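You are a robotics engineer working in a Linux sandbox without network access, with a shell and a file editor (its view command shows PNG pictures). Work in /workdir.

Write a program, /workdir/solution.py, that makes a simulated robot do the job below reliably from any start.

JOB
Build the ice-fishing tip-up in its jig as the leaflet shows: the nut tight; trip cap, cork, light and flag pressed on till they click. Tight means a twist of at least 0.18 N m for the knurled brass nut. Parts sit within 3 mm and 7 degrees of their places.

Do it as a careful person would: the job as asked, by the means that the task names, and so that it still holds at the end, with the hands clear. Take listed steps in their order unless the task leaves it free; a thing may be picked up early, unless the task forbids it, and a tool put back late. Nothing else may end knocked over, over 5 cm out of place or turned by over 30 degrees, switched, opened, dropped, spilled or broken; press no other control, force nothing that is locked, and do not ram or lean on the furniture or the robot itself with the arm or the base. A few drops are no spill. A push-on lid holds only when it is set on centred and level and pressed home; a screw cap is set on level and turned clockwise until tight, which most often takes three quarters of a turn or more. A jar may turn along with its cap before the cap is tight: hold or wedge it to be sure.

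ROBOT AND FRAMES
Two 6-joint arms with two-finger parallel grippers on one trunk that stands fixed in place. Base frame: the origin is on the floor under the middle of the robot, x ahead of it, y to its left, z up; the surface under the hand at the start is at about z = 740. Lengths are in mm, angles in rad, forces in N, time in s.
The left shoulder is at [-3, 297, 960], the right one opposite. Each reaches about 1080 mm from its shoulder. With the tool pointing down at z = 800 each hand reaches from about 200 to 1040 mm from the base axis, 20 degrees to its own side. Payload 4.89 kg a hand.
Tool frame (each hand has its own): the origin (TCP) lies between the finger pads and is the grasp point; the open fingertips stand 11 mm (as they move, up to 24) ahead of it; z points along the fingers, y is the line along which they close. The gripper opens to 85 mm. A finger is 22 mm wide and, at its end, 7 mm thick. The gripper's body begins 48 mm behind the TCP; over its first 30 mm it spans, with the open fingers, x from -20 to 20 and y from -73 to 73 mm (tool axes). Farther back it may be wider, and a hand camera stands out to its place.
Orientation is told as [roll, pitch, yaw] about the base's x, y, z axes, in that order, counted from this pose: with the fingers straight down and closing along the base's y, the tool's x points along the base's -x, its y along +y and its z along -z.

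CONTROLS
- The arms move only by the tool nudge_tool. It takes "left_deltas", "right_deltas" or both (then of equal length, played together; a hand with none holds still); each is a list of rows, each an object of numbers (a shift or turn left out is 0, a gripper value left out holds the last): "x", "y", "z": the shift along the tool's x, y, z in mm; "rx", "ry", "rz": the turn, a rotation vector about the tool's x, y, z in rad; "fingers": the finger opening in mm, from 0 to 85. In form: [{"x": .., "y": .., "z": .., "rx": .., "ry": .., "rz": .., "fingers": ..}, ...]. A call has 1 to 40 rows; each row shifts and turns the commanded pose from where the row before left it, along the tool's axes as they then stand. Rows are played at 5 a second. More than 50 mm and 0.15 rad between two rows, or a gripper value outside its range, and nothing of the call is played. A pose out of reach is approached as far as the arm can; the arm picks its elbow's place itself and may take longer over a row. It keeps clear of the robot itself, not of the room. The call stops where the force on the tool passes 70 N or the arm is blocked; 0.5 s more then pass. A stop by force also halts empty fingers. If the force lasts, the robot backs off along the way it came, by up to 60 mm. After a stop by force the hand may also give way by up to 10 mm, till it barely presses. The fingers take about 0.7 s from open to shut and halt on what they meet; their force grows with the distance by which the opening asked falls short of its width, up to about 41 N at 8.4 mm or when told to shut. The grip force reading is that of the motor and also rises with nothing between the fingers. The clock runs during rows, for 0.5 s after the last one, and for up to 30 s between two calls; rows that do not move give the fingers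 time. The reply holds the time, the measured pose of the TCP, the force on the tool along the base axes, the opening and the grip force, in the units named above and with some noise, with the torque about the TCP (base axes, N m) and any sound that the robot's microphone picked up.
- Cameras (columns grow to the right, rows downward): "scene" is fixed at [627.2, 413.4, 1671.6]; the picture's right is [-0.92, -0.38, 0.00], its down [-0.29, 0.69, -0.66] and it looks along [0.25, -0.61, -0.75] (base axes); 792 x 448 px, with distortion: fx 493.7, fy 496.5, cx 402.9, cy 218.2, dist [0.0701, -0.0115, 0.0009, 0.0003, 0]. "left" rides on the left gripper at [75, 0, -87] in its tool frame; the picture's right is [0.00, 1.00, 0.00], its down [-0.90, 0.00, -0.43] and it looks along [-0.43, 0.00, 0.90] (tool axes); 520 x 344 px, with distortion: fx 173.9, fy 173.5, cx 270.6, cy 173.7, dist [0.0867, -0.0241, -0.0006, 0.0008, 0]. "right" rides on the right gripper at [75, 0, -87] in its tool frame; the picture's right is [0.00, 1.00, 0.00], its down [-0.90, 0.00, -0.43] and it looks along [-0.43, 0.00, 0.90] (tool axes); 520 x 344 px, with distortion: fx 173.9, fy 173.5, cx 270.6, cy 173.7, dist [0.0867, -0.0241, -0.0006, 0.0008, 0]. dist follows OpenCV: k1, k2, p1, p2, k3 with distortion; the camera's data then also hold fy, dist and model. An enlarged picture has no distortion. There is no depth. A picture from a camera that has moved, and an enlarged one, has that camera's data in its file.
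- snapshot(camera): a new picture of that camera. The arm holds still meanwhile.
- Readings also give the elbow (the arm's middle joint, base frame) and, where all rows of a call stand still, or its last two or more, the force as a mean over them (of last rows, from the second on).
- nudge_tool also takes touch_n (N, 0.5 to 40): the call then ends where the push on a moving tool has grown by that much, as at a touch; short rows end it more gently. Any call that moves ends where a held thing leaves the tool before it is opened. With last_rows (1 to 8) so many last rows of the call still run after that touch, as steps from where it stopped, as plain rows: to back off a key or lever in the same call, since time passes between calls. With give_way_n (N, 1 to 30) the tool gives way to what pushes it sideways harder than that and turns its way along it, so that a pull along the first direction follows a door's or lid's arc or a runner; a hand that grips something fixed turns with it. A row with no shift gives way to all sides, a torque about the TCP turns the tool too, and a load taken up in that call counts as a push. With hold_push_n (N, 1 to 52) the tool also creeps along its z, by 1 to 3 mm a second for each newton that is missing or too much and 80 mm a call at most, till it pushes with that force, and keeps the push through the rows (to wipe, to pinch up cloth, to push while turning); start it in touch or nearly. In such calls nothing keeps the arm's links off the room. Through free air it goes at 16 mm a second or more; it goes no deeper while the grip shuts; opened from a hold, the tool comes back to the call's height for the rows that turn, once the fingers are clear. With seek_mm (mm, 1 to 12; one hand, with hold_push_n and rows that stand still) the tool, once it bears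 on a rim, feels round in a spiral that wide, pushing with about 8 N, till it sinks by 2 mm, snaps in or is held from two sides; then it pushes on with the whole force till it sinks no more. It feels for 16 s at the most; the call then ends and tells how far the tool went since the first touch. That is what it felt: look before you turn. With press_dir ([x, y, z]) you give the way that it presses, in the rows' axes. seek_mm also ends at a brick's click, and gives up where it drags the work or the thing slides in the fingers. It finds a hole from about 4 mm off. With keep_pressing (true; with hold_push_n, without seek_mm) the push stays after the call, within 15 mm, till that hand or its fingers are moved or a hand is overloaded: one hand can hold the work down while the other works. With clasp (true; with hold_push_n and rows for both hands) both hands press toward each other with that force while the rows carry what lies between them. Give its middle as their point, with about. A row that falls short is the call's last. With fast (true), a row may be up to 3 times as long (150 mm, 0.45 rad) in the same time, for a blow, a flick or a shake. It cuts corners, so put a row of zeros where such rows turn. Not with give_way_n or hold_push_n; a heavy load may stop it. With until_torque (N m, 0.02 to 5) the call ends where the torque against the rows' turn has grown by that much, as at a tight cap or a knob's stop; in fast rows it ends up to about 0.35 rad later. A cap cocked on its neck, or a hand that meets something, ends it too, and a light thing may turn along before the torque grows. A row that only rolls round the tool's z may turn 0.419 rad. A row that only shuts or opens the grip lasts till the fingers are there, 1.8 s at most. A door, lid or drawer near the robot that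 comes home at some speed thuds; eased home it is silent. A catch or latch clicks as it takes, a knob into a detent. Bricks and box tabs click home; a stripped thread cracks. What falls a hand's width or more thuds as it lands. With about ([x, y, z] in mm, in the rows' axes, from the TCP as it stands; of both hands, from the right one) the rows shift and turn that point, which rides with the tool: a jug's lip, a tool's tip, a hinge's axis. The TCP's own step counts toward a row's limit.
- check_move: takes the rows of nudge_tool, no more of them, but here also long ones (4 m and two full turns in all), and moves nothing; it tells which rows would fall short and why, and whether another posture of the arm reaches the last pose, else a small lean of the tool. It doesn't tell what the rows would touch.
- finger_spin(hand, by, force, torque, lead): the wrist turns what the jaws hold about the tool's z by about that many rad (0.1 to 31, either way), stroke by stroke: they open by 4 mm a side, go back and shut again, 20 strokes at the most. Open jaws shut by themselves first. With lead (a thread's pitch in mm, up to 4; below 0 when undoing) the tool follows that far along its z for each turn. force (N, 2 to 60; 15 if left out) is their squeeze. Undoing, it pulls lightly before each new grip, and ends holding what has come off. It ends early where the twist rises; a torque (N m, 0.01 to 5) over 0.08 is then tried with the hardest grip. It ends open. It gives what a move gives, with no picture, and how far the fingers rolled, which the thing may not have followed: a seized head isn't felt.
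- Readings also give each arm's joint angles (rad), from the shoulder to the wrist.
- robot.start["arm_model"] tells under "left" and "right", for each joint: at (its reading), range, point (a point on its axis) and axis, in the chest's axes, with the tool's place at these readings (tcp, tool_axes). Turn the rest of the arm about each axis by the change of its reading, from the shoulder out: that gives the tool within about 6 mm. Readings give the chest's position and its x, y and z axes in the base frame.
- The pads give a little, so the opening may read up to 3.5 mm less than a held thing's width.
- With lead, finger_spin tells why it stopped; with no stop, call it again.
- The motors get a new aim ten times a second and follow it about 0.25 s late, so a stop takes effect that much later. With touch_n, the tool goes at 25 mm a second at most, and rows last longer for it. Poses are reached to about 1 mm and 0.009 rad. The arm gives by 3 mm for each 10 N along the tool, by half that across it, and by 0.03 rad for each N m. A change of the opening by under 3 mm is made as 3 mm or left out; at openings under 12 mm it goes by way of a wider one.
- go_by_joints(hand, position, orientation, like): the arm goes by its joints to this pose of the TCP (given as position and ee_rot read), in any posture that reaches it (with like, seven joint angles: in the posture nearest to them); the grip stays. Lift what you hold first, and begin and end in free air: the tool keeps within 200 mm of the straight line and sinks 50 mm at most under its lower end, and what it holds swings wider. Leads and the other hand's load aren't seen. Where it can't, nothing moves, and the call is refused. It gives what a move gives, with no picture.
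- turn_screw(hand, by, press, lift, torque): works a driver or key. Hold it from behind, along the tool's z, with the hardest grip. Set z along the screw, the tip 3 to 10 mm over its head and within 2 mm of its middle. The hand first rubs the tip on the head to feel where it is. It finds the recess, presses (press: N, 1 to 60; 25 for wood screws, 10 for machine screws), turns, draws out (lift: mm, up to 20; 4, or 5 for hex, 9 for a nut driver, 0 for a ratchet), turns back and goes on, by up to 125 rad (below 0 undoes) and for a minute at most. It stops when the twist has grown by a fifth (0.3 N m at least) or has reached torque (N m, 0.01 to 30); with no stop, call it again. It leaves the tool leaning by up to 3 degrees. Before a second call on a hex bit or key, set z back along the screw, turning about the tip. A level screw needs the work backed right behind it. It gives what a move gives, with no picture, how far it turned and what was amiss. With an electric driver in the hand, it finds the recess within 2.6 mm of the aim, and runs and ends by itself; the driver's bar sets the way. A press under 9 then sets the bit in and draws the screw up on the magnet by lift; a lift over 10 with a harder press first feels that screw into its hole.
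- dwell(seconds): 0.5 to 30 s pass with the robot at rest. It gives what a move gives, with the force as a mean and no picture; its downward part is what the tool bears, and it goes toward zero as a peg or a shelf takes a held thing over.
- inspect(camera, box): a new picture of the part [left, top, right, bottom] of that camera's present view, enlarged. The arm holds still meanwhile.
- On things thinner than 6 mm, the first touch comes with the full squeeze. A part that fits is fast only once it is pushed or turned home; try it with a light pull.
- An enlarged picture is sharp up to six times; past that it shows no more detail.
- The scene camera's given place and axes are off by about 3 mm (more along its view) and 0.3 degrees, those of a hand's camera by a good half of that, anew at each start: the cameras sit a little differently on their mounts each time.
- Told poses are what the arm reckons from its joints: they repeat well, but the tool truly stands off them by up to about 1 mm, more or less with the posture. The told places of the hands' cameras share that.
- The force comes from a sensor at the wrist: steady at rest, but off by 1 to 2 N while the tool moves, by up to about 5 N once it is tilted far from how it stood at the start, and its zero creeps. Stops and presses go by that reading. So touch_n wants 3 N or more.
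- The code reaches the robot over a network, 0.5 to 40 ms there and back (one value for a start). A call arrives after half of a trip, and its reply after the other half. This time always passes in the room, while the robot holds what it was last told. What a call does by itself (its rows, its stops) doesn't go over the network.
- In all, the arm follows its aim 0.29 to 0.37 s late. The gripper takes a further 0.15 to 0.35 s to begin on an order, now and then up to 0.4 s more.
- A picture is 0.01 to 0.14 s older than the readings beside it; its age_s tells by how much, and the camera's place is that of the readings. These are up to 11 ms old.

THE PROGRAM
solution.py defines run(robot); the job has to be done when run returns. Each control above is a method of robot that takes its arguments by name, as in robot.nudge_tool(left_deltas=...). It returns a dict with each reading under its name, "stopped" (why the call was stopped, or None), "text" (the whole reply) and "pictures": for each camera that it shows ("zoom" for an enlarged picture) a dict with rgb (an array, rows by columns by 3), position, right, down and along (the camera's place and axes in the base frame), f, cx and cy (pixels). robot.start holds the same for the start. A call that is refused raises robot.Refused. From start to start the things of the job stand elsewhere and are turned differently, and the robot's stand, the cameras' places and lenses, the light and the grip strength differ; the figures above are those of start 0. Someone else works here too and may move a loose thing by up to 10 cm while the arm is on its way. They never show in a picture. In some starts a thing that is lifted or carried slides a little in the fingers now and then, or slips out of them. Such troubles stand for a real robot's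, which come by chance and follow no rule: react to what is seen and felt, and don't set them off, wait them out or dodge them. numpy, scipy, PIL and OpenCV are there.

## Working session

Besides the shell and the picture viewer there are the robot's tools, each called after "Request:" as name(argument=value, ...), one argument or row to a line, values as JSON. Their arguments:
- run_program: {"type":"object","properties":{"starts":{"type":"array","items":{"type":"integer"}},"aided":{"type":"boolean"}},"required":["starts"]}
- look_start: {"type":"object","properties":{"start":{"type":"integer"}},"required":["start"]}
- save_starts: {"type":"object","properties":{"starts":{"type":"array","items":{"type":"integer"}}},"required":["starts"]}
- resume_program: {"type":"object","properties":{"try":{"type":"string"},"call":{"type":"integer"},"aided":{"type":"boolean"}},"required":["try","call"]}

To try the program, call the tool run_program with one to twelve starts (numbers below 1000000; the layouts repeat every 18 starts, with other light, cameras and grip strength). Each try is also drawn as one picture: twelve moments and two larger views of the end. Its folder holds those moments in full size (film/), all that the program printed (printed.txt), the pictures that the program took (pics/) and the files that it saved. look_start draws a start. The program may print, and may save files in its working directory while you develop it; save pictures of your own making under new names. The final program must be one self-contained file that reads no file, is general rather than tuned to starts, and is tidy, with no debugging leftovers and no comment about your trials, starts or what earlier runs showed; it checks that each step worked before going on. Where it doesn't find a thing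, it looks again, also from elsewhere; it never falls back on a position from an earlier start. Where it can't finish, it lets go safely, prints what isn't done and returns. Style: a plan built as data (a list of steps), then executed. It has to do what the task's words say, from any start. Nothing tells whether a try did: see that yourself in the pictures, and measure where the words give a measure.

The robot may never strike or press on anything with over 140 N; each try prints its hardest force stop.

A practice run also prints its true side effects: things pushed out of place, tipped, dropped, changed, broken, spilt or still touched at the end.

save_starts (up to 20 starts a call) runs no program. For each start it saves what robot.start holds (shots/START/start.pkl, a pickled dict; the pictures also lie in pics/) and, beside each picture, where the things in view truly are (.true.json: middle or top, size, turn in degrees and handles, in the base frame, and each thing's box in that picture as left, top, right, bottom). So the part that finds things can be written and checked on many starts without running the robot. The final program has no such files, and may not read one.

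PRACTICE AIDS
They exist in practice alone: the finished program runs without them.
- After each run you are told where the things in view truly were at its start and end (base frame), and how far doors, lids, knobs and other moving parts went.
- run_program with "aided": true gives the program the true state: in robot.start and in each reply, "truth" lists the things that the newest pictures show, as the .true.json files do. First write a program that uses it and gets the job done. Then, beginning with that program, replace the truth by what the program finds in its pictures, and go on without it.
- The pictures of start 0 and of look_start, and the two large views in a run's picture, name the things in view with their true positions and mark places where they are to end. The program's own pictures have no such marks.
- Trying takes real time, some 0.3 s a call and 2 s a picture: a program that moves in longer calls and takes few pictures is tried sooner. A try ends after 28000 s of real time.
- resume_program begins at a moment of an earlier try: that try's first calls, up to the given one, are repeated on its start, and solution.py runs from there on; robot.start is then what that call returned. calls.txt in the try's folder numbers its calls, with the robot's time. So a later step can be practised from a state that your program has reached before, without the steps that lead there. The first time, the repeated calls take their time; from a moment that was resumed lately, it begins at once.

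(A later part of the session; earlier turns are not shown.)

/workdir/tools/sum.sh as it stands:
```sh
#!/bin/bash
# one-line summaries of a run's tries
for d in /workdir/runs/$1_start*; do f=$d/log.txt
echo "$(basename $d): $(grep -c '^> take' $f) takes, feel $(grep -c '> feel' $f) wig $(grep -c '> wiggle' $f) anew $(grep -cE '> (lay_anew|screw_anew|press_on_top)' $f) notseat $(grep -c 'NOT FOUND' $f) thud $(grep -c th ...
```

Request:
run_program(
  starts=[1,2,5,7,8,10,11,13,14,16],
  aided=true,
)

```text
start 1: the program ran to its end; ended at 1430 s after 574 calls; force stops 0; side effects: none; picture: runs/033_start1/film.png
truly, at the start (base frame, mm): spool shaft middle [910.0, -460.0, 824.0], turned -90.0 degrees; line spool middle [975.0, -147.0, 758.0], turned -72.0 degrees; red drag washer middle [870.0, 10.0, 756.0], turned -90.0 degrees; black guide tube middle [833.0, -438.0, 758.0], turned -7.0 degrees; pale cross stick middle [700.0, 35.0, 750.0], turned 70.0 degrees; orange flag stick middle [782.0, 69.0, 750.0], turned 90.0 degrees; steel top washer middle [870.0, 65.0, 756.0], turned -90.0 degrees; knurled brass nut middle [742.0, -513.0, 747.0], turned 40.0 degrees; black trip cap middle [650.0, -625.0, 749.0], turned 95.0 degrees; red signal flag middle [704.0, -613.0, 750.0], turned -78.0 degrees; green strike light middle [866.0, -306.0, 754.0], turned -5.0 degrees; hook cork middle [977.0, -369.0, 749.0], turned 153.0 degrees
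truly, at the end (base frame, mm): spool shaft middle [890.0, -235.0, 825.0], turned -91.0 degrees; line spool middle [891.0, -235.0, 793.0], turned -148.0 degrees; red drag washer middle [890.0, -235.0, 813.0], turned -91.0 degrees; black guide tube middle [890.0, -235.0, 833.0], turned 55.0 degrees; pale cross stick middle [890.0, -235.0, 861.0], turned 90.0 degrees; orange flag stick middle [890.0, -235.0, 861.0], turned 180.0 degrees; steel top washer middle [890.0, -235.0, 873.0], turned 106.0 degrees; knurled brass nut middle [890.0, -235.0, 882.0], turned 80.0 degrees; black trip cap middle [890.0, -235.0, 904.0], turned -3.0 degrees; red signal flag middle [765.0, -235.0, 921.0], turned 180.0 degrees; green strike light middle [995.0, -235.0, 881.0], turned -28.0 degrees; hook cork middle [952.0, -235.0, 875.0], turned -12.0 degrees
Setback: injected drop.
Setback: injected drop.
Setback: the orange flag stick wasn't grasped.
Setback: injected drop.
Setback: injected drop.
The tip-up is built.

start 2: the program ran to its end; ended at 1416 s after 615 calls; force stops 0; side effects: none; picture: runs/033_start2/film.png
truly, at the start (base frame, mm): spool shaft middle [910.0, -460.0, 824.0], turned -90.0 degrees; line spool middle [667.0, -564.0, 758.0], turned 9.0 degrees; red drag washer middle [870.0, 10.0, 756.0], turned -90.0 degrees; black guide tube middle [783.0, -583.0, 758.0], turned 165.0 degrees; pale cross stick middle [961.0, -50.0, 750.0], turned -84.0 degrees; orange flag stick middle [772.0, 4.0, 750.0], turned 89.0 degrees; steel top washer middle [870.0, 65.0, 756.0], turned -90.0 degrees; knurled brass nut middle [772.0, -318.0, 747.0], turned -90.0 degrees; black trip cap middle [950.0, -400.0, 749.0], turned 161.0 degrees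; red signal flag middle [774.0, -419.0, 746.0], turned -116.0 degrees; green strike light middle [745.0, -544.0, 749.0], turned -179.0 degrees; hook cork middle [958.0, -283.0, 749.0], turned 24.0 degrees
truly, at the end (base frame, mm): spool shaft middle [890.0, -235.0, 825.0], turned -1.0 degrees; line spool middle [890.0, -235.0, 793.0], turned 75.0 degrees; red drag washer middle [890.0, -234.0, 813.0], turned -85.0 degrees; black guide tube middle [889.0, -235.0, 833.0], turned -166.0 degrees; pale cross stick middle [890.0, -235.0, 861.0], turned 90.0 degrees; orange flag stick middle [890.0, -235.0, 861.0], turned 180.0 degrees; steel top washer middle [890.0, -235.0, 873.0], turned -58.0 degrees; knurled brass nut middle [890.0, -235.0, 882.0], turned -91.0 degrees; black trip cap middle [890.0, -235.0, 904.0], turned 180.0 degrees; red signal flag middle [765.0, -235.0, 921.0], turned -178.0 degrees; green strike light middle [995.0, -235.0, 881.0], turned -154.0 degrees; hook cork middle [952.0, -235.0, 875.0], turned -117.0 degrees
Setback: injected drop.
Setback: injected drop.
Setback: injected drop.
Setback: the steel top washer wasn't grasped.
Setback: the knurled brass nut has slipped out.
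Setback: injected drop.
The tip-up is built.

start 5: the program ran to its end; ended at 2183 s after 965 calls; force stops 0; side effects: none; picture: runs/033_start5/film.png
truly, at the start (base frame, mm): spool shaft middle [910.0, -460.0, 824.0], turned -90.0 degrees; line spool middle [780.0, -513.0, 758.0], turned 164.0 degrees; red drag washer middle [870.0, 10.0, 756.0], turned -90.0 degrees; black guide tube middle [849.0, -637.0, 758.0], turned -11.0 degrees; pale cross stick middle [735.0, 94.0, 750.0], turned 107.0 degrees; orange flag stick middle [1009.0, -127.0, 750.0], turned -108.0 degrees; steel top washer middle [870.0, 65.0, 756.0], turned -90.0 degrees; knurled brass nut middle [986.0, -568.0, 747.0], turned -88.0 degrees; black trip cap middle [708.0, -596.0, 749.0], turned -133.0 degrees; red signal flag middle [805.0, -663.0, 746.0], turned 2.0 degrees; green strike light middle [802.0, -606.0, 749.0], turned 29.0 degrees; hook cork middle [703.0, -377.0, 749.0], turned -140.0 degrees
truly, at the end (base frame, mm): spool shaft middle [890.0, -235.0, 825.0], turned -93.0 degrees; line spool middle [891.0, -235.0, 793.0], turned -165.0 degrees; red drag washer middle [890.0, -235.0, 813.0], turned -155.0 degrees; black guide tube middle [890.0, -235.0, 833.0], turned 15.0 degrees; pale cross stick middle [890.0, -235.0, 861.0], turned -90.0 degrees; orange flag stick middle [890.0, -235.0, 861.0], turned -180.0 degrees; steel top washer middle [890.0, -235.0, 873.0], turned -167.0 degrees; knurled brass nut middle [890.0, -235.0, 882.0], turned -87.0 degrees; black trip cap middle [890.0, -235.0, 904.0], turned 180.0 degrees; red signal flag middle [805.0, -663.0, 747.0], turned 2.0 degrees; green strike light middle [802.0, -606.0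, 749.0], turned 29.0 degrees; hook cork middle [1061.0, -520.0, 761.0], turned 171.0 degrees
Setback: injected drop.
Setback: injected drop.
Setback: the knurled brass nut has slipped out.
Setback: injected drop.
Setback: the hook cork isn't found.
Setback: the hook cork isn't found.
Setback: the hook cork isn't found.
Setback: the hook cork isn't found.
Setback: the hook cork isn't found.
Setback: the hook cork isn't found.
Setback: the hook cork isn't found.
Setback: the hook cork isn't found.
Setback: the hook cork isn't found.
Giving up: the hook cork can't be put in place.
Not done: hook cork, green strike light, red signal flag.

start 7: the program ran to its end; ended at 1389 s after 573 calls; force stops 0; side effects: none; picture: runs/033_start7/film.png
truly, at the start (base frame, mm): spool shaft middle [969.0, -318.0, 824.0], turned -45.0 degrees; line spool middle [879.0, -131.0, 758.0], turned -12.0 degrees; red drag washer middle [608.0, -14.0, 756.0], turned -45.0 degrees; black guide tube middle [611.0, -325.0, 758.0], turned -37.0 degrees; pale cross stick middle [440.0, -21.0, 750.0], turned -51.0 degrees; orange flag stick middle [679.0, -160.0, 750.0], turned -81.0 degrees; steel top washer middle [579.0, 14.0, 756.0], turned -43.0 degrees; knurled brass nut middle [1009.0, -456.0, 747.0], turned 48.0 degrees; red signal flag middle [896.0, -503.0, 746.0], turned 112.0 degrees; green strike light middle [1078.0, -483.0, 749.0], turned -107.0 degrees; hook cork middle [856.0, -357.0, 749.0], turned -166.0 degrees; tip-up leaflet middle [756.0, 157.0, 873.0], turned -47.0 degrees
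truly, at the end (base frame, mm): line spool middle [796.0, -174.0, 793.0], turned 136.0 degrees; red drag washer middle [795.0, -173.0, 813.0], turned 12.0 degrees; black guide tube middle [796.0, -174.0, 833.0], turned -25.0 degrees; pale cross stick middle [795.0, -173.0, 861.0], turned -45.0 degrees; orange flag stick middle [795.0, -173.0, 861.0], turned -135.0 degrees; steel top washer middle [795.0, -173.0, 873.0], turned 19.0 degrees; knurled brass nut middle [795.0, -174.0, 882.0], turned 21.0 degrees; black trip cap middle [795.0, -174.0, 904.0], turned 44.0 degrees; red signal flag middle [707.0, -262.0, 921.0], turned -134.0 degrees; green strike light middle [869.0, -99.0, 881.0], turned 124.0 degrees; hook cork middle [839.0, -129.0, 875.0], turned -174.0 degrees
Setback: injected drop.
Setback: injected drop.
Setback: injected drop.
Setback: injected drop.
The tip-up is built.

start 8: the program ran to its end; ended at 1488 s after 640 calls; force stops 0; side effects: none; picture: runs/033_start8/film.png
truly, at the start (base frame, mm): spool shaft middle [910.0, -460.0, 824.0], turned -90.0 degrees; line spool middle [789.0, -154.0, 758.0], turned 142.0 degrees; red drag washer middle [870.0, 10.0, 756.0], turned -90.0 degrees; black guide tube middle [693.0, -399.0, 758.0], turned -24.0 degrees; pale cross stick middle [692.0, 13.0, 750.0], turned -99.0 degrees; orange flag stick middle [803.0, 77.0, 750.0], turned 98.0 degrees; steel top washer middle [870.0, 65.0, 756.0], turned -90.0 degrees; knurled brass nut middle [846.0, -651.0, 747.0], turned -170.0 degrees; black trip cap middle [975.0, -248.0, 749.0], turned -170.0 degrees; red signal flag middle [938.0, -687.0, 746.0], turned 131.0 degrees; green strike light middle [643.0, -538.0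, 749.0], turned -65.0 degrees; hook cork middle [698.0, -305.0, 749.0], turned -155.0 degrees
truly, at the end (base frame, mm): spool shaft middle [965.0, -224.0, 767.0], turned -63.0 degrees; line spool middle [789.0, -154.0, 758.0], turned 142.0 degrees; red drag washer middle [870.0, 10.0, 756.0], turned -90.0 degrees; black guide tube middle [693.0, -399.0, 758.0], turned -24.0 degrees; pale cross stick middle [692.0, 13.0, 750.0], turned -99.0 degrees; orange flag stick middle [803.0, 77.0, 750.0], turned 98.0 degrees; steel top washer middle [870.0, 65.0, 756.0], turned -90.0 degrees; knurled brass nut middle [846.0, -651.0, 747.0], turned -170.0 degrees; black trip cap middle [783.0, -340.0, 749.0], turned -105.0 degrees; red signal flag middle [938.0, -687.0, 746.0], turned 131.0 degrees; green strike light middle [643.0, -538.0, 749.0], turned -65.0 degrees; hook cork middle [698.0, -305.0, 749.0], turned -155.0 degrees
Setback: injected drop.
Setback: the spool shaft isn't found.
Setback: the spool shaft isn't found.
Setback: the spool shaft isn't found.
Setback: there is no way to take the spool shaft.
Setback: there is no way to take the spool shaft.
Setback: there is no way to take the spool shaft.
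Setback: the spool shaft isn't found.
Setback: there is no way to take the spool shaft.
Setback: there is no way to take the spool shaft.
Giving up: the spool shaft can't be put in place.
Not done: spool shaft, line spool, red drag washer, black guide tube, pale cross stick, orange flag stick, steel top washer, knurled brass nut, black trip cap, hook cork, green strike light, red signal flag.

start 10: the program ran to its end; ended at 1365 s after 554 calls; force stops 0; side effects: none; picture: runs/033_start10/film.png
truly, at the start (base frame, mm): spool shaft middle [910.0, -460.0, 824.0], turned -90.0 degrees; line spool middle [739.0, -193.0, 758.0], turned -77.0 degrees; red drag washer middle [870.0, 10.0, 756.0], turned -90.0 degrees; black guide tube middle [714.0, -412.0, 758.0], turned -100.0 degrees; pale cross stick middle [673.0, 53.0, 750.0], turned 96.0 degrees; orange flag stick middle [790.0, 139.0, 750.0], turned 95.0 degrees; steel top washer middle [870.0, 65.0, 756.0], turned -90.0 degrees; knurled brass nut middle [758.0, -345.0, 747.0], turned -125.0 degrees; black trip cap middle [814.0, -360.0, 749.0], turned 82.0 degrees; red signal flag middle [1006.0, -545.0, 748.0], turned 92.0 degrees; green strike light middle [791.0, -671.0, 749.0], turned -22.0 degrees; hook cork middle [932.0, -354.0, 749.0], turned -102.0 degrees
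truly, at the end (base frame, mm): spool shaft middle [890.0, -235.0, 825.0], turned -93.0 degrees; line spool middle [890.0, -235.0, 793.0], turned 39.0 degrees; red drag washer middle [889.0, -235.0, 813.0], turned -156.0 degrees; black guide tube middle [889.0, -235.0, 833.0], turned -117.0 degrees; pale cross stick middle [890.0, -235.0, 861.0], turned -90.0 degrees; orange flag stick middle [890.0, -235.0, 861.0], turned -180.0 degrees; steel top washer middle [890.0, -235.0, 873.0], turned -165.0 degrees; knurled brass nut middle [890.0, -235.0, 882.0], turned -175.0 degrees; black trip cap middle [889.0, -235.0, 904.0], turned 179.0 degrees; red signal flag middle [765.0, -235.0, 921.0], turned 180.0 degrees; green strike light middle [995.0, -235.0, 882.0], turned -154.0 degrees; hook cork middle [952.0, -235.0, 875.0], turned 1.0 degrees
Setback: injected drop.
Setback: injected drop.
Setback: injected drop.
Setback: injected drop.
The tip-up is built.

start 11: the program ran to its end; ended at 1259 s after 549 calls; force stops 0; side effects: none; picture: runs/033_start11/film.png
truly, at the start (base frame, mm): spool shaft middle [910.0, -560.0, 824.0], turned -90.0 degrees; line spool middle [771.0, -512.0, 758.0], turned -163.0 degrees; red drag washer middle [870.0, -90.0, 756.0], turned -90.0 degrees; black guide tube middle [678.0, -545.0, 758.0], turned 133.0 degrees; pale cross stick middle [703.0, -90.0, 750.0], turned -64.0 degrees; orange flag stick middle [941.0, -30.0, 750.0], turned 93.0 degrees; steel top washer middle [870.0, -35.0, 756.0], turned -90.0 degrees; knurled brass nut middle [714.0, -591.0, 747.0], turned 175.0 degrees; black trip cap middle [782.0, -270.0, 749.0], turned -45.0 degrees; red signal flag middle [841.0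, -494.0, 746.0], turned -138.0 degrees; green strike light middle [751.0, -378.0, 749.0], turned -80.0 degrees; hook cork middle [689.0, -478.0, 749.0], turned -80.0 degrees
truly, at the end (base frame, mm): spool shaft middle [890.0, -335.0, 825.0], turned -92.0 degrees; line spool middle [890.0, -335.0, 793.0], turned 74.0 degrees; red drag washer middle [890.0, -335.0, 813.0], turned -81.0 degrees; black guide tube middle [889.0, -335.0, 833.0], turned 160.0 degrees; pale cross stick middle [890.0, -335.0, 861.0], turned -90.0 degrees; orange flag stick middle [890.0, -335.0, 861.0], turned -180.0 degrees; steel top washer middle [890.0, -335.0, 873.0], turned 160.0 degrees; knurled brass nut middle [889.0, -335.0, 882.0], turned 141.0 degrees; black trip cap middle [889.0, -335.0, 904.0], turned -2.0 degrees; red signal flag middle [765.0, -336.0, 920.0], turned -180.0 degrees; green strike light middle [995.0, -334.0, 882.0], turned 180.0 degrees; hook cork middle [952.0, -335.0, 875.0], turned -168.0 degrees
Setback: the spool shaft has slipped out.
Setback: injected drop.
Setback: injected drop.
Setback: injected drop.
Setback: injected drop.
The tip-up is built.

start 13: the program ran to its end; ended at 1394 s after 568 calls; force stops 0; side effects: none; picture: runs/033_start13/film.png
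truly, at the start (base frame, mm): spool shaft middle [910.0, -460.0, 824.0], turned -90.0 degrees; line spool middle [750.0, -497.0, 758.0], turned 88.0 degrees; red drag washer middle [870.0, 10.0, 756.0], turned -90.0 degrees; black guide tube middle [751.0, -343.0, 758.0], turned 116.0 degrees; pale cross stick middle [712.0, 28.0, 750.0], turned -88.0 degrees; orange flag stick middle [798.0, 70.0, 750.0], turned 105.0 degrees; steel top washer middle [870.0, 65.0, 756.0], turned -90.0 degrees; knurled brass nut middle [836.0, -561.0, 747.0], turned 122.0 degrees; black trip cap middle [826.0, -670.0, 749.0], turned 141.0 degrees; red signal flag middle [810.0, -333.0, 749.0], turned -92.0 degrees; green strike light middle [959.0, -506.0, 749.0], turned -64.0 degrees; hook cork middle [822.0, -615.0, 749.0], turned -54.0 degrees
truly, at the end (base frame, mm): spool shaft middle [890.0, -235.0, 825.0], turned -1.0 degrees; line spool middle [890.0, -235.0, 793.0], turned -124.0 degrees; red drag washer middle [890.0, -235.0, 813.0], turned 93.0 degrees; black guide tube middle [890.0, -235.0, 833.0], turned 114.0 degrees; pale cross stick middle [890.0, -236.0, 861.0], turned 90.0 degrees; orange flag stick middle [890.0, -236.0, 861.0], turned -180.0 degrees; steel top washer middle [890.0, -236.0, 873.0], turned 179.0 degrees; knurled brass nut middle [890.0, -235.0, 882.0], turned 173.0 degrees; black trip cap middle [890.0, -235.0, 904.0], turned -179.0 degrees; red signal flag middle [765.0, -236.0, 921.0], turned -179.0 degrees; green strike light middle [995.0, -235.0, 881.0], turned -175.0 degrees; hook cork middle [952.0, -235.0, 875.0], turned 25.0 degrees
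Setback: injected drop.
Setback: injected drop.
Setback: injected drop.
Setback: injected drop.
The tip-up is built.

start 14: the program ran to its end; ended at 2487 s after 1096 calls; force stops 0; side effects: none; picture: runs/033_start14/film.png
truly, at the start (base frame, mm): spool shaft middle [910.0, -560.0, 824.0], turned -90.0 degrees; line spool middle [811.0, -600.0, 758.0], turned -5.0 degrees; red drag washer middle [870.0, -90.0, 756.0], turned -90.0 degrees; black guide tube middle [650.0, -544.0, 758.0], turned -85.0 degrees; pale cross stick middle [719.0, -113.0, 750.0], turned -120.0 degrees; orange flag stick middle [1030.0, -189.0, 750.0], turned 88.0 degrees; steel top washer middle [870.0, -35.0, 756.0], turned -90.0 degrees; knurled brass nut middle [967.0, -666.0, 747.0], turned -168.0 degrees; black trip cap middle [674.0, -614.0, 749.0], turned -162.0 degrees; red signal flag middle [827.0, -438.0, 748.0], turned 9.0 degrees; green strike light middle [950.0, -557.0, 749.0], turned 57.0 degrees; hook cork middle [843.0, -493.0, 749.0], turned -107.0 degrees
truly, at the end (base frame, mm): spool shaft middle [890.0, -335.0, 824.0], turned -90.0 degrees; line spool middle [891.0, -335.0, 793.0], turned -63.0 degrees; red drag washer middle [890.0, -335.0, 813.0], turned 177.0 degrees; black guide tube middle [890.0, -335.0, 833.0], turned -55.0 degrees; pale cross stick middle [891.0, -335.0, 861.0], turned 90.0 degrees; orange flag stick middle [717.0, -44.0, 750.0], turned -105.0 degrees; steel top washer middle [870.0, -35.0, 756.0], turned -90.0 degrees; knurled brass nut middle [967.0, -666.0, 747.0], turned -168.0 degrees; black trip cap middle [674.0, -614.0, 749.0], turned -162.0 degrees; red signal flag middle [728.0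, -428.0, 747.0], turned -105.0 degrees; green strike light middle [950.0, -557.0, 749.0], turned 57.0 degrees; hook cork middle [843.0, -493.0, 749.0], turned -107.0 degrees
Setback: injected drop.
Setback: the orange flag stick wasn't grasped.
Setback: injected drop.
Setback: the orange flag stick has slipped out.
Setback: there is no way to take the orange flag stick.
Setback: there is no way to take the orange flag stick.
Setback: there is no way to take the orange flag stick.
Setback: there is no way to take the orange flag stick.
Setback: there is no way to take the orange flag stick.
Setback: there is no way to take the orange flag stick.
Setback: there is no way to take the orange flag stick.
Giving up: the orange flag stick can't be put in place.
Not done: orange flag stick, steel top washer, knurled brass nut, black trip cap, hook cork, green strike light, red signal flag.

start 16: the program ran to its end; ended at 1341 s after 560 calls; force stops 0; side effects: none; picture: runs/033_start16/film.png
truly, at the start (base frame, mm): spool shaft middle [910.0, -510.0, 824.0], turned -90.0 degrees; line spool middle [836.0, -740.0, 758.0], turned -91.0 degrees; red drag washer middle [870.0, -40.0, 756.0], turned -90.0 degrees; black guide tube middle [811.0, -507.0, 758.0], turned -57.0 degrees; pale cross stick middle [683.0, -171.0, 750.0], turned 108.0 degrees; orange flag stick middle [800.0, -250.0, 750.0], turned 104.0 degrees; steel top washer middle [870.0, 17.0, 756.0], turned -86.0 degrees; knurled brass nut middle [673.0, -359.0, 747.0], turned -95.0 degrees; black trip cap middle [670.0, -506.0, 749.0], turned 76.0 degrees; red signal flag middle [823.0, -400.0, 748.0], turned 78.0 degrees; green strike light middle [807.0, -449.0, 749.0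], turned -7.0 degrees; hook cork middle [852.0, -574.0, 749.0], turned -66.0 degrees
truly, at the end (base frame, mm): spool shaft middle [890.0, -285.0, 825.0], turned -92.0 degrees; line spool middle [890.0, -285.0, 793.0], turned -127.0 degrees; red drag washer middle [890.0, -285.0, 813.0], turned -93.0 degrees; black guide tube middle [889.0, -286.0, 833.0], turned -59.0 degrees; pale cross stick middle [890.0, -285.0, 861.0], turned 90.0 degrees; orange flag stick middle [890.0, -285.0, 861.0], turned -180.0 degrees; steel top washer middle [890.0, -285.0, 873.0], turned -154.0 degrees; knurled brass nut middle [890.0, -285.0, 882.0], turned -145.0 degrees; black trip cap middle [890.0, -285.0, 904.0], turned -1.0 degrees; red signal flag middle [765.0, -285.0, 921.0], turned 178.0 degrees; green strike light middle [995.0, -284.0, 882.0], turned -162.0 degrees; hook cork middle [952.0, -285.0, 875.0], turned -9.0 degrees
Setback: injected drop.
Setback: injected drop.
Setback: injected drop.
Setback: injected drop.
The tip-up is built.
```

```bash
cd /workdir; bash tools/sum.sh 033
```

```text
033_start1: 21 takes, feel 0 wig 0 anew 0 notseat 0 thud 2 snaps 14 14 14 22 [1680s]
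033_start10: 20 takes, feel 0 wig 0 anew 0 notseat 0 thud 3 snaps 14 14 14 14 [1558s]
033_start11: 19 takes, feel 1 wig 1 anew 0 notseat 0 thud 1 snaps 14 14 14 22 [1482s]
033_start13: 18 takes, feel 0 wig 0 anew 0 notseat 0 thud 1 snaps 14 14 14 22 [1676s]
033_start14: 33 takes, feel 0 wig 0 anew 0 notseat 0 thud 0 snaps  [2365s]
033_start16: 18 takes, feel 2 wig 0 anew 0 notseat 0 thud 0 snaps 14 14 14 14 [1666s]
033_start2: 21 takes, feel 0 wig 1 anew 1 notseat 0 thud 2 snaps 14 40 14 22 [1844s]
033_start5: 14 takes, feel 0 wig 0 anew 0 notseat 0 thud 1 snaps 14 [2236s]
033_start7: 20 takes, feel 0 wig 0 anew 0 notseat 0 thud 2 snaps 14 14 14 14 [1690s]
033_start8: 2 takes, feel 0 wig 0 anew 0 notseat 0 thud 0 snaps  [1819s]
```

```bash
cd /workdir; sed -n '/STEP 5/,$p' runs/033_start14/log.txt | grep -E "^> (take|drag|make)|confirm|PRINT|INJECT" | sed -E 's/moved .* edge/edge/; s/orange flag stick//; s/  +/ /g; s/\[[0-9]+s\]//' | cut -c1-150 | head -64
```

```text
FIT 30 confirm stick edge 0.85/0.77 at [1031. -188.3 741.2] err [0.8 0.7 1.1] n1 score 0.82 up [-0. -0. 1.]
> take cost 4.0 w22 skew tilt 21/15 slide 0.0 goal [ 758.1 -185.2 740. ] 
PRINT Setback: the wasn't grasped.
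FIT 32 confirm stick edge 0.06/0.02 at [1032.9 -186.7 742.1] err [58.7 7.3 2. ] n1 score 0.00 up [-0. -0. 1.]
FIT 33 confirm stick edge 0.86/0.76 at [ 974.8 -193. 741.1] err [0.7 1.1 1. ] n8 score 0.86 up [-0. -0. 1.]
> take cost 3.0 w22 skew tilt 15/8 slide 0.0 goal [ 758.1 -200.2 740. ] 
INJECT drop at share 0.28 [ 925. -180. 960.]
PRINT Setback: injected drop.
FIT 35 confirm stick edge 0.13/0.10 at [ 930.2 -207.2 742.2] err [-16. 9.9 1.8] n1 score 0.13 up [ 0. -0.2 1. ]
FIT 36 confirm stick edge 0.88/0.72 at [ 945.1 -216.8 760.3] err [1.2 0.2 0.4] n6 score 0.88 up [ 0. -0. -1.]
> take cost 7.8 w22 tilt 8/54 slide 4.0 goal [763.7 -25. 760.4] 
FIT 38 confirm stick edge 0.15/0.14 at [764.6 -26.2 762.1] err [-4.1 4.3 5.3] n1 score 0.15 up [-0. -0.8 -0.6]
FIT 39 confirm stick edge 0.75/0.64 at [756.7 -18.1 751.6] err [0.9 0.2 0.8] n8 score 0.75 up [-0. -1. 0.]
> take cost 7.7 w20 tilt 15/55 slide 4.0 goal [762.2 -23.5 746.5] 
FIT 41 confirm stick edge 0.18/0.17 at [763.4 -24.2 747.9] err [-4.6 5. 5.9] n1 score 0.18 up [-0. -0.6 0.8]
FIT 42 confirm stick edge 0.89/0.84 at [763.6 -25.1 760.5] err [-0.3 -0.1 0.6] n8 score 0.79 up [ 0. 0. -1.]
> take cost 8.8 w22 tilt 23/57 slide 4.0 goal [720.9 -66.7 760.4] 
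PRINT Setback: the has slipped out.
FIT 44 confirm stick edge 0.89/0.81 at [764.6 -24. 760.5] err [ 0.6 -0. 0.6] n1 score 0.59 up [ 0. 0. -1.]
> take cost 9.0 w22 tilt 23/57 slide 4.0 goal [720.9 -66.7 760.4] 
FIT 46 confirm stick edge 0.22/0.17 at [720.9 -66. 760.1] err [10.2 -2. 4.3] n1 score 0.22 up [-0. -0.8 -0.6]
FIT 47 confirm stick edge 0.81/0.57 at [703.1 -62.5 761.3] err [ 0.1 -0.5 1.4] n6 score 0.76 up [ 0. 0. -1.]
> take cost 8.8 w22 tilt 23/57 slide 4.0 goal [720.9 -66.7 760.4] 
FIT 49 confirm stick edge 0.39/0.31 at [721.1 -64.2 753.3] err [10.4 -1.1 -2.4] n1 score 0.37 up [ 0. -0.8 -0.6]
FIT 50 confirm stick edge 0.89/0.67 at [703.7 -60.5 760.2] err [0.8 0.5 0.3] n8 score 0.87 up [ 0. 0. -1.]
> take cost 9.0 w22 tilt 23/57 slide 4.0 goal [720.9 -66.7 760.4] 
FIT 52 confirm stick edge 0.11/0.09 at [720.5 -66.2 760.3] err [16.9 -4.1 4.5] n1 score 0.11 up [-0. -0.8 -0.6]
FIT 53 confirm stick edge 0.81/0.54 at [695.5 -59.8 761.3] err [-0.5 0.2 1.4] n6 score 0.73 up [ 0. -0. -1.]
> make_way 
> drag 
PRINT Setback: there is no way to take the .
FIT 54 confirm stick edge 0.90/0.76 at [683.3 -17.5 760. ] err [0.3 0.5 0.1] n1 score 0.79 up [ 0. 0. -1.]
> take cost 8.9 w22 tilt 23/57 slide 4.0 goal [720.9 -51.6 760.4] 
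FIT 56 confirm stick edge 0.36/0.30 at [718.9 -50. 753.7] err [10.1 -1. -2. ] n1 score 0.36 up [ 0. -0.8 -0.6]
FIT 57 confirm stick edge 0.89/0.66 at [701.7 -46.9 760.1] err [0.7 0.1 0.3] n8 score 0.87 up [-0. 0. -1.]
> take cost 8.9 w22 tilt 23/57 slide 4.0 goal [720.9 -66.7 760.4] 
FIT 59 confirm stick edge 0.19/0.10 at [719.2 -66.1 760.2] err [ 9.6 -2.1 4.4] n1 score 0.19 up [ 0. -0.8 -0.6]
FIT 60 confirm stick edge 0.82/0.61 at [702.4 -61.9 760.8] err [0.3 0.1 0.9] n6 score 0.78 up [-0. 0. -1.]
> take cost 8.9 w22 tilt 23/57 slide 4.0 goal [720.9 -66.7 760.4] 
FIT 62 confirm stick edge 0.15/0.11 at [720.2 -65.8 760.6] err [11.5 -2.8 4.8] n1 score 0.15 up [-0. -0.8 -0.6]
FIT 63 confirm stick edge 0.84/0.59 at [701. -60.9 760.9] err [0. 0.1 1. ] n6 score 0.76 up [-0. -0. -1.]
> make_way 
> drag 
PRINT Setback: there is no way to take the .
FIT 64 confirm stick edge 0.12/0.04 at [745. -54.3 765.5] err [33. -1.2 5.6] n1 score 0.00 up [-0. -0. -1.]
FIT 65 confirm stick edge 0.90/0.65 at [712.3 -52.2 759.7] err [ 0.4 0.7 -0.1] n6 score 0.83 up [ 0. 0. -1.]
> take cost 10.4 w22 tilt 23/57 slide 4.0 goal [720.9 -66.7 760.4] 
FIT 67 confirm stick edge 0.09/0.07 at [720.8 -66.3 760. ] err [11.1 -3.3 4.2] n1 score 0.09 up [-0. -0.8 -0.6]
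FIT 68 confirm stick edge 0.86/0.63 at [702.2 -60.1 759.5] err [ 0.4 0.9 -0.4] n6 score 0.81 up [ 0. 0. -1.]
> take cost 10.6 w22 tilt 23/57 slide 4.0 goal [720.9 -66.7 760.4] 
FIT 70 confirm stick edge 0.22/0.18 at [719.7 -66. 760. ] err [10. -1.9 4.2] n1 score 0.22 up [ 0. -0.8 -0.6]
FIT 71 confirm stick edge 0.82/0.59 at [702.2 -61.8 761.7] err [0.2 0.2 1.8] n6 score 0.76 up [-0. -0. -1.]
> take cost 9.0 w22 tilt 23/57 slide 4.0 goal [720.9 -66.7 760.4] 
FIT 73 confirm stick edge 0.18/0.08 at [716. -67.1 767.1] err [ 7.3 -4. 11.3] n1 score 0.18 up [ 0. -0.8 -0.6]
FIT 74 confirm stick edge 0.86/0.53 at [701.6 -61.6 760.6] err [ 0.6 -0.6 0.8] n6 score 0.71 up [-0. -0. -1.]
> make_way 
> drag 
PRINT Setback: there is no way to take the .
FIT 75 confirm stick edge 0.86/0.74 at [732.3 -29.3 760.1] err [0.4 0.7 0.2] n1 score 0.84 up [-0. -0. -1.]
> take cost 9.0 w22 tilt 23/57 slide 4.0 goal [720.9 -51.6 760.4] 
FIT 77 confirm stick edge 0.16/0.08 at [720.6 -50.9 760.4] err [ 8.9 -1.9 4.5] n1 score 0.16 up [ 0. -0.8 -0.6]
FIT 78 confirm stick edge 0.82/0.50 at [703.7 -47. 760.9] err [-0.3 0. 1.1] n6 score 0.68 up [-0. -0. -1.]
> take cost 8.9 w22 tilt 23/57 slide 4.0 goal [720.9 -66.7 760.4] 
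FIT 80 confirm stick edge 0.40/0.30 at [720.9 -65. 753.4] err [10.1 -0.9 -2.3] n1 score 0.37 up [ 0. -0.8 -0.6]
```

```bash
cd /workdir; ls; wc -l src/*.py; diff -r src exp/src_033 && echo same; cat tools/build.sh
```

```text
__pycache__
exp
log.txt
pics
runs
shots
solution.py
src
start0
tools
   275 src/10_geometry.py
   160 src/20_parts.py
    35 src/25_plan.py
   338 src/30_sight.py
   212 src/40_arm.py
   168 src/50_bench.py
   304 src/60_grasp.py
   306 src/70_scout.py
   228 src/80_hand.py
   307 src/90_build.py
  2333 total
same
#!/bin/bash
cd /workdir; python3 - "$@" <<'P'
import sys,glob
parts=[open(f).read().strip('\n') for f in sorted(glob.glob('src/*.py'))+sys.argv[1:]]
open('solution.py','w').write('\n\n\n'.join(parts)+'\n')
P
python3 -m py_compile solution.py
```

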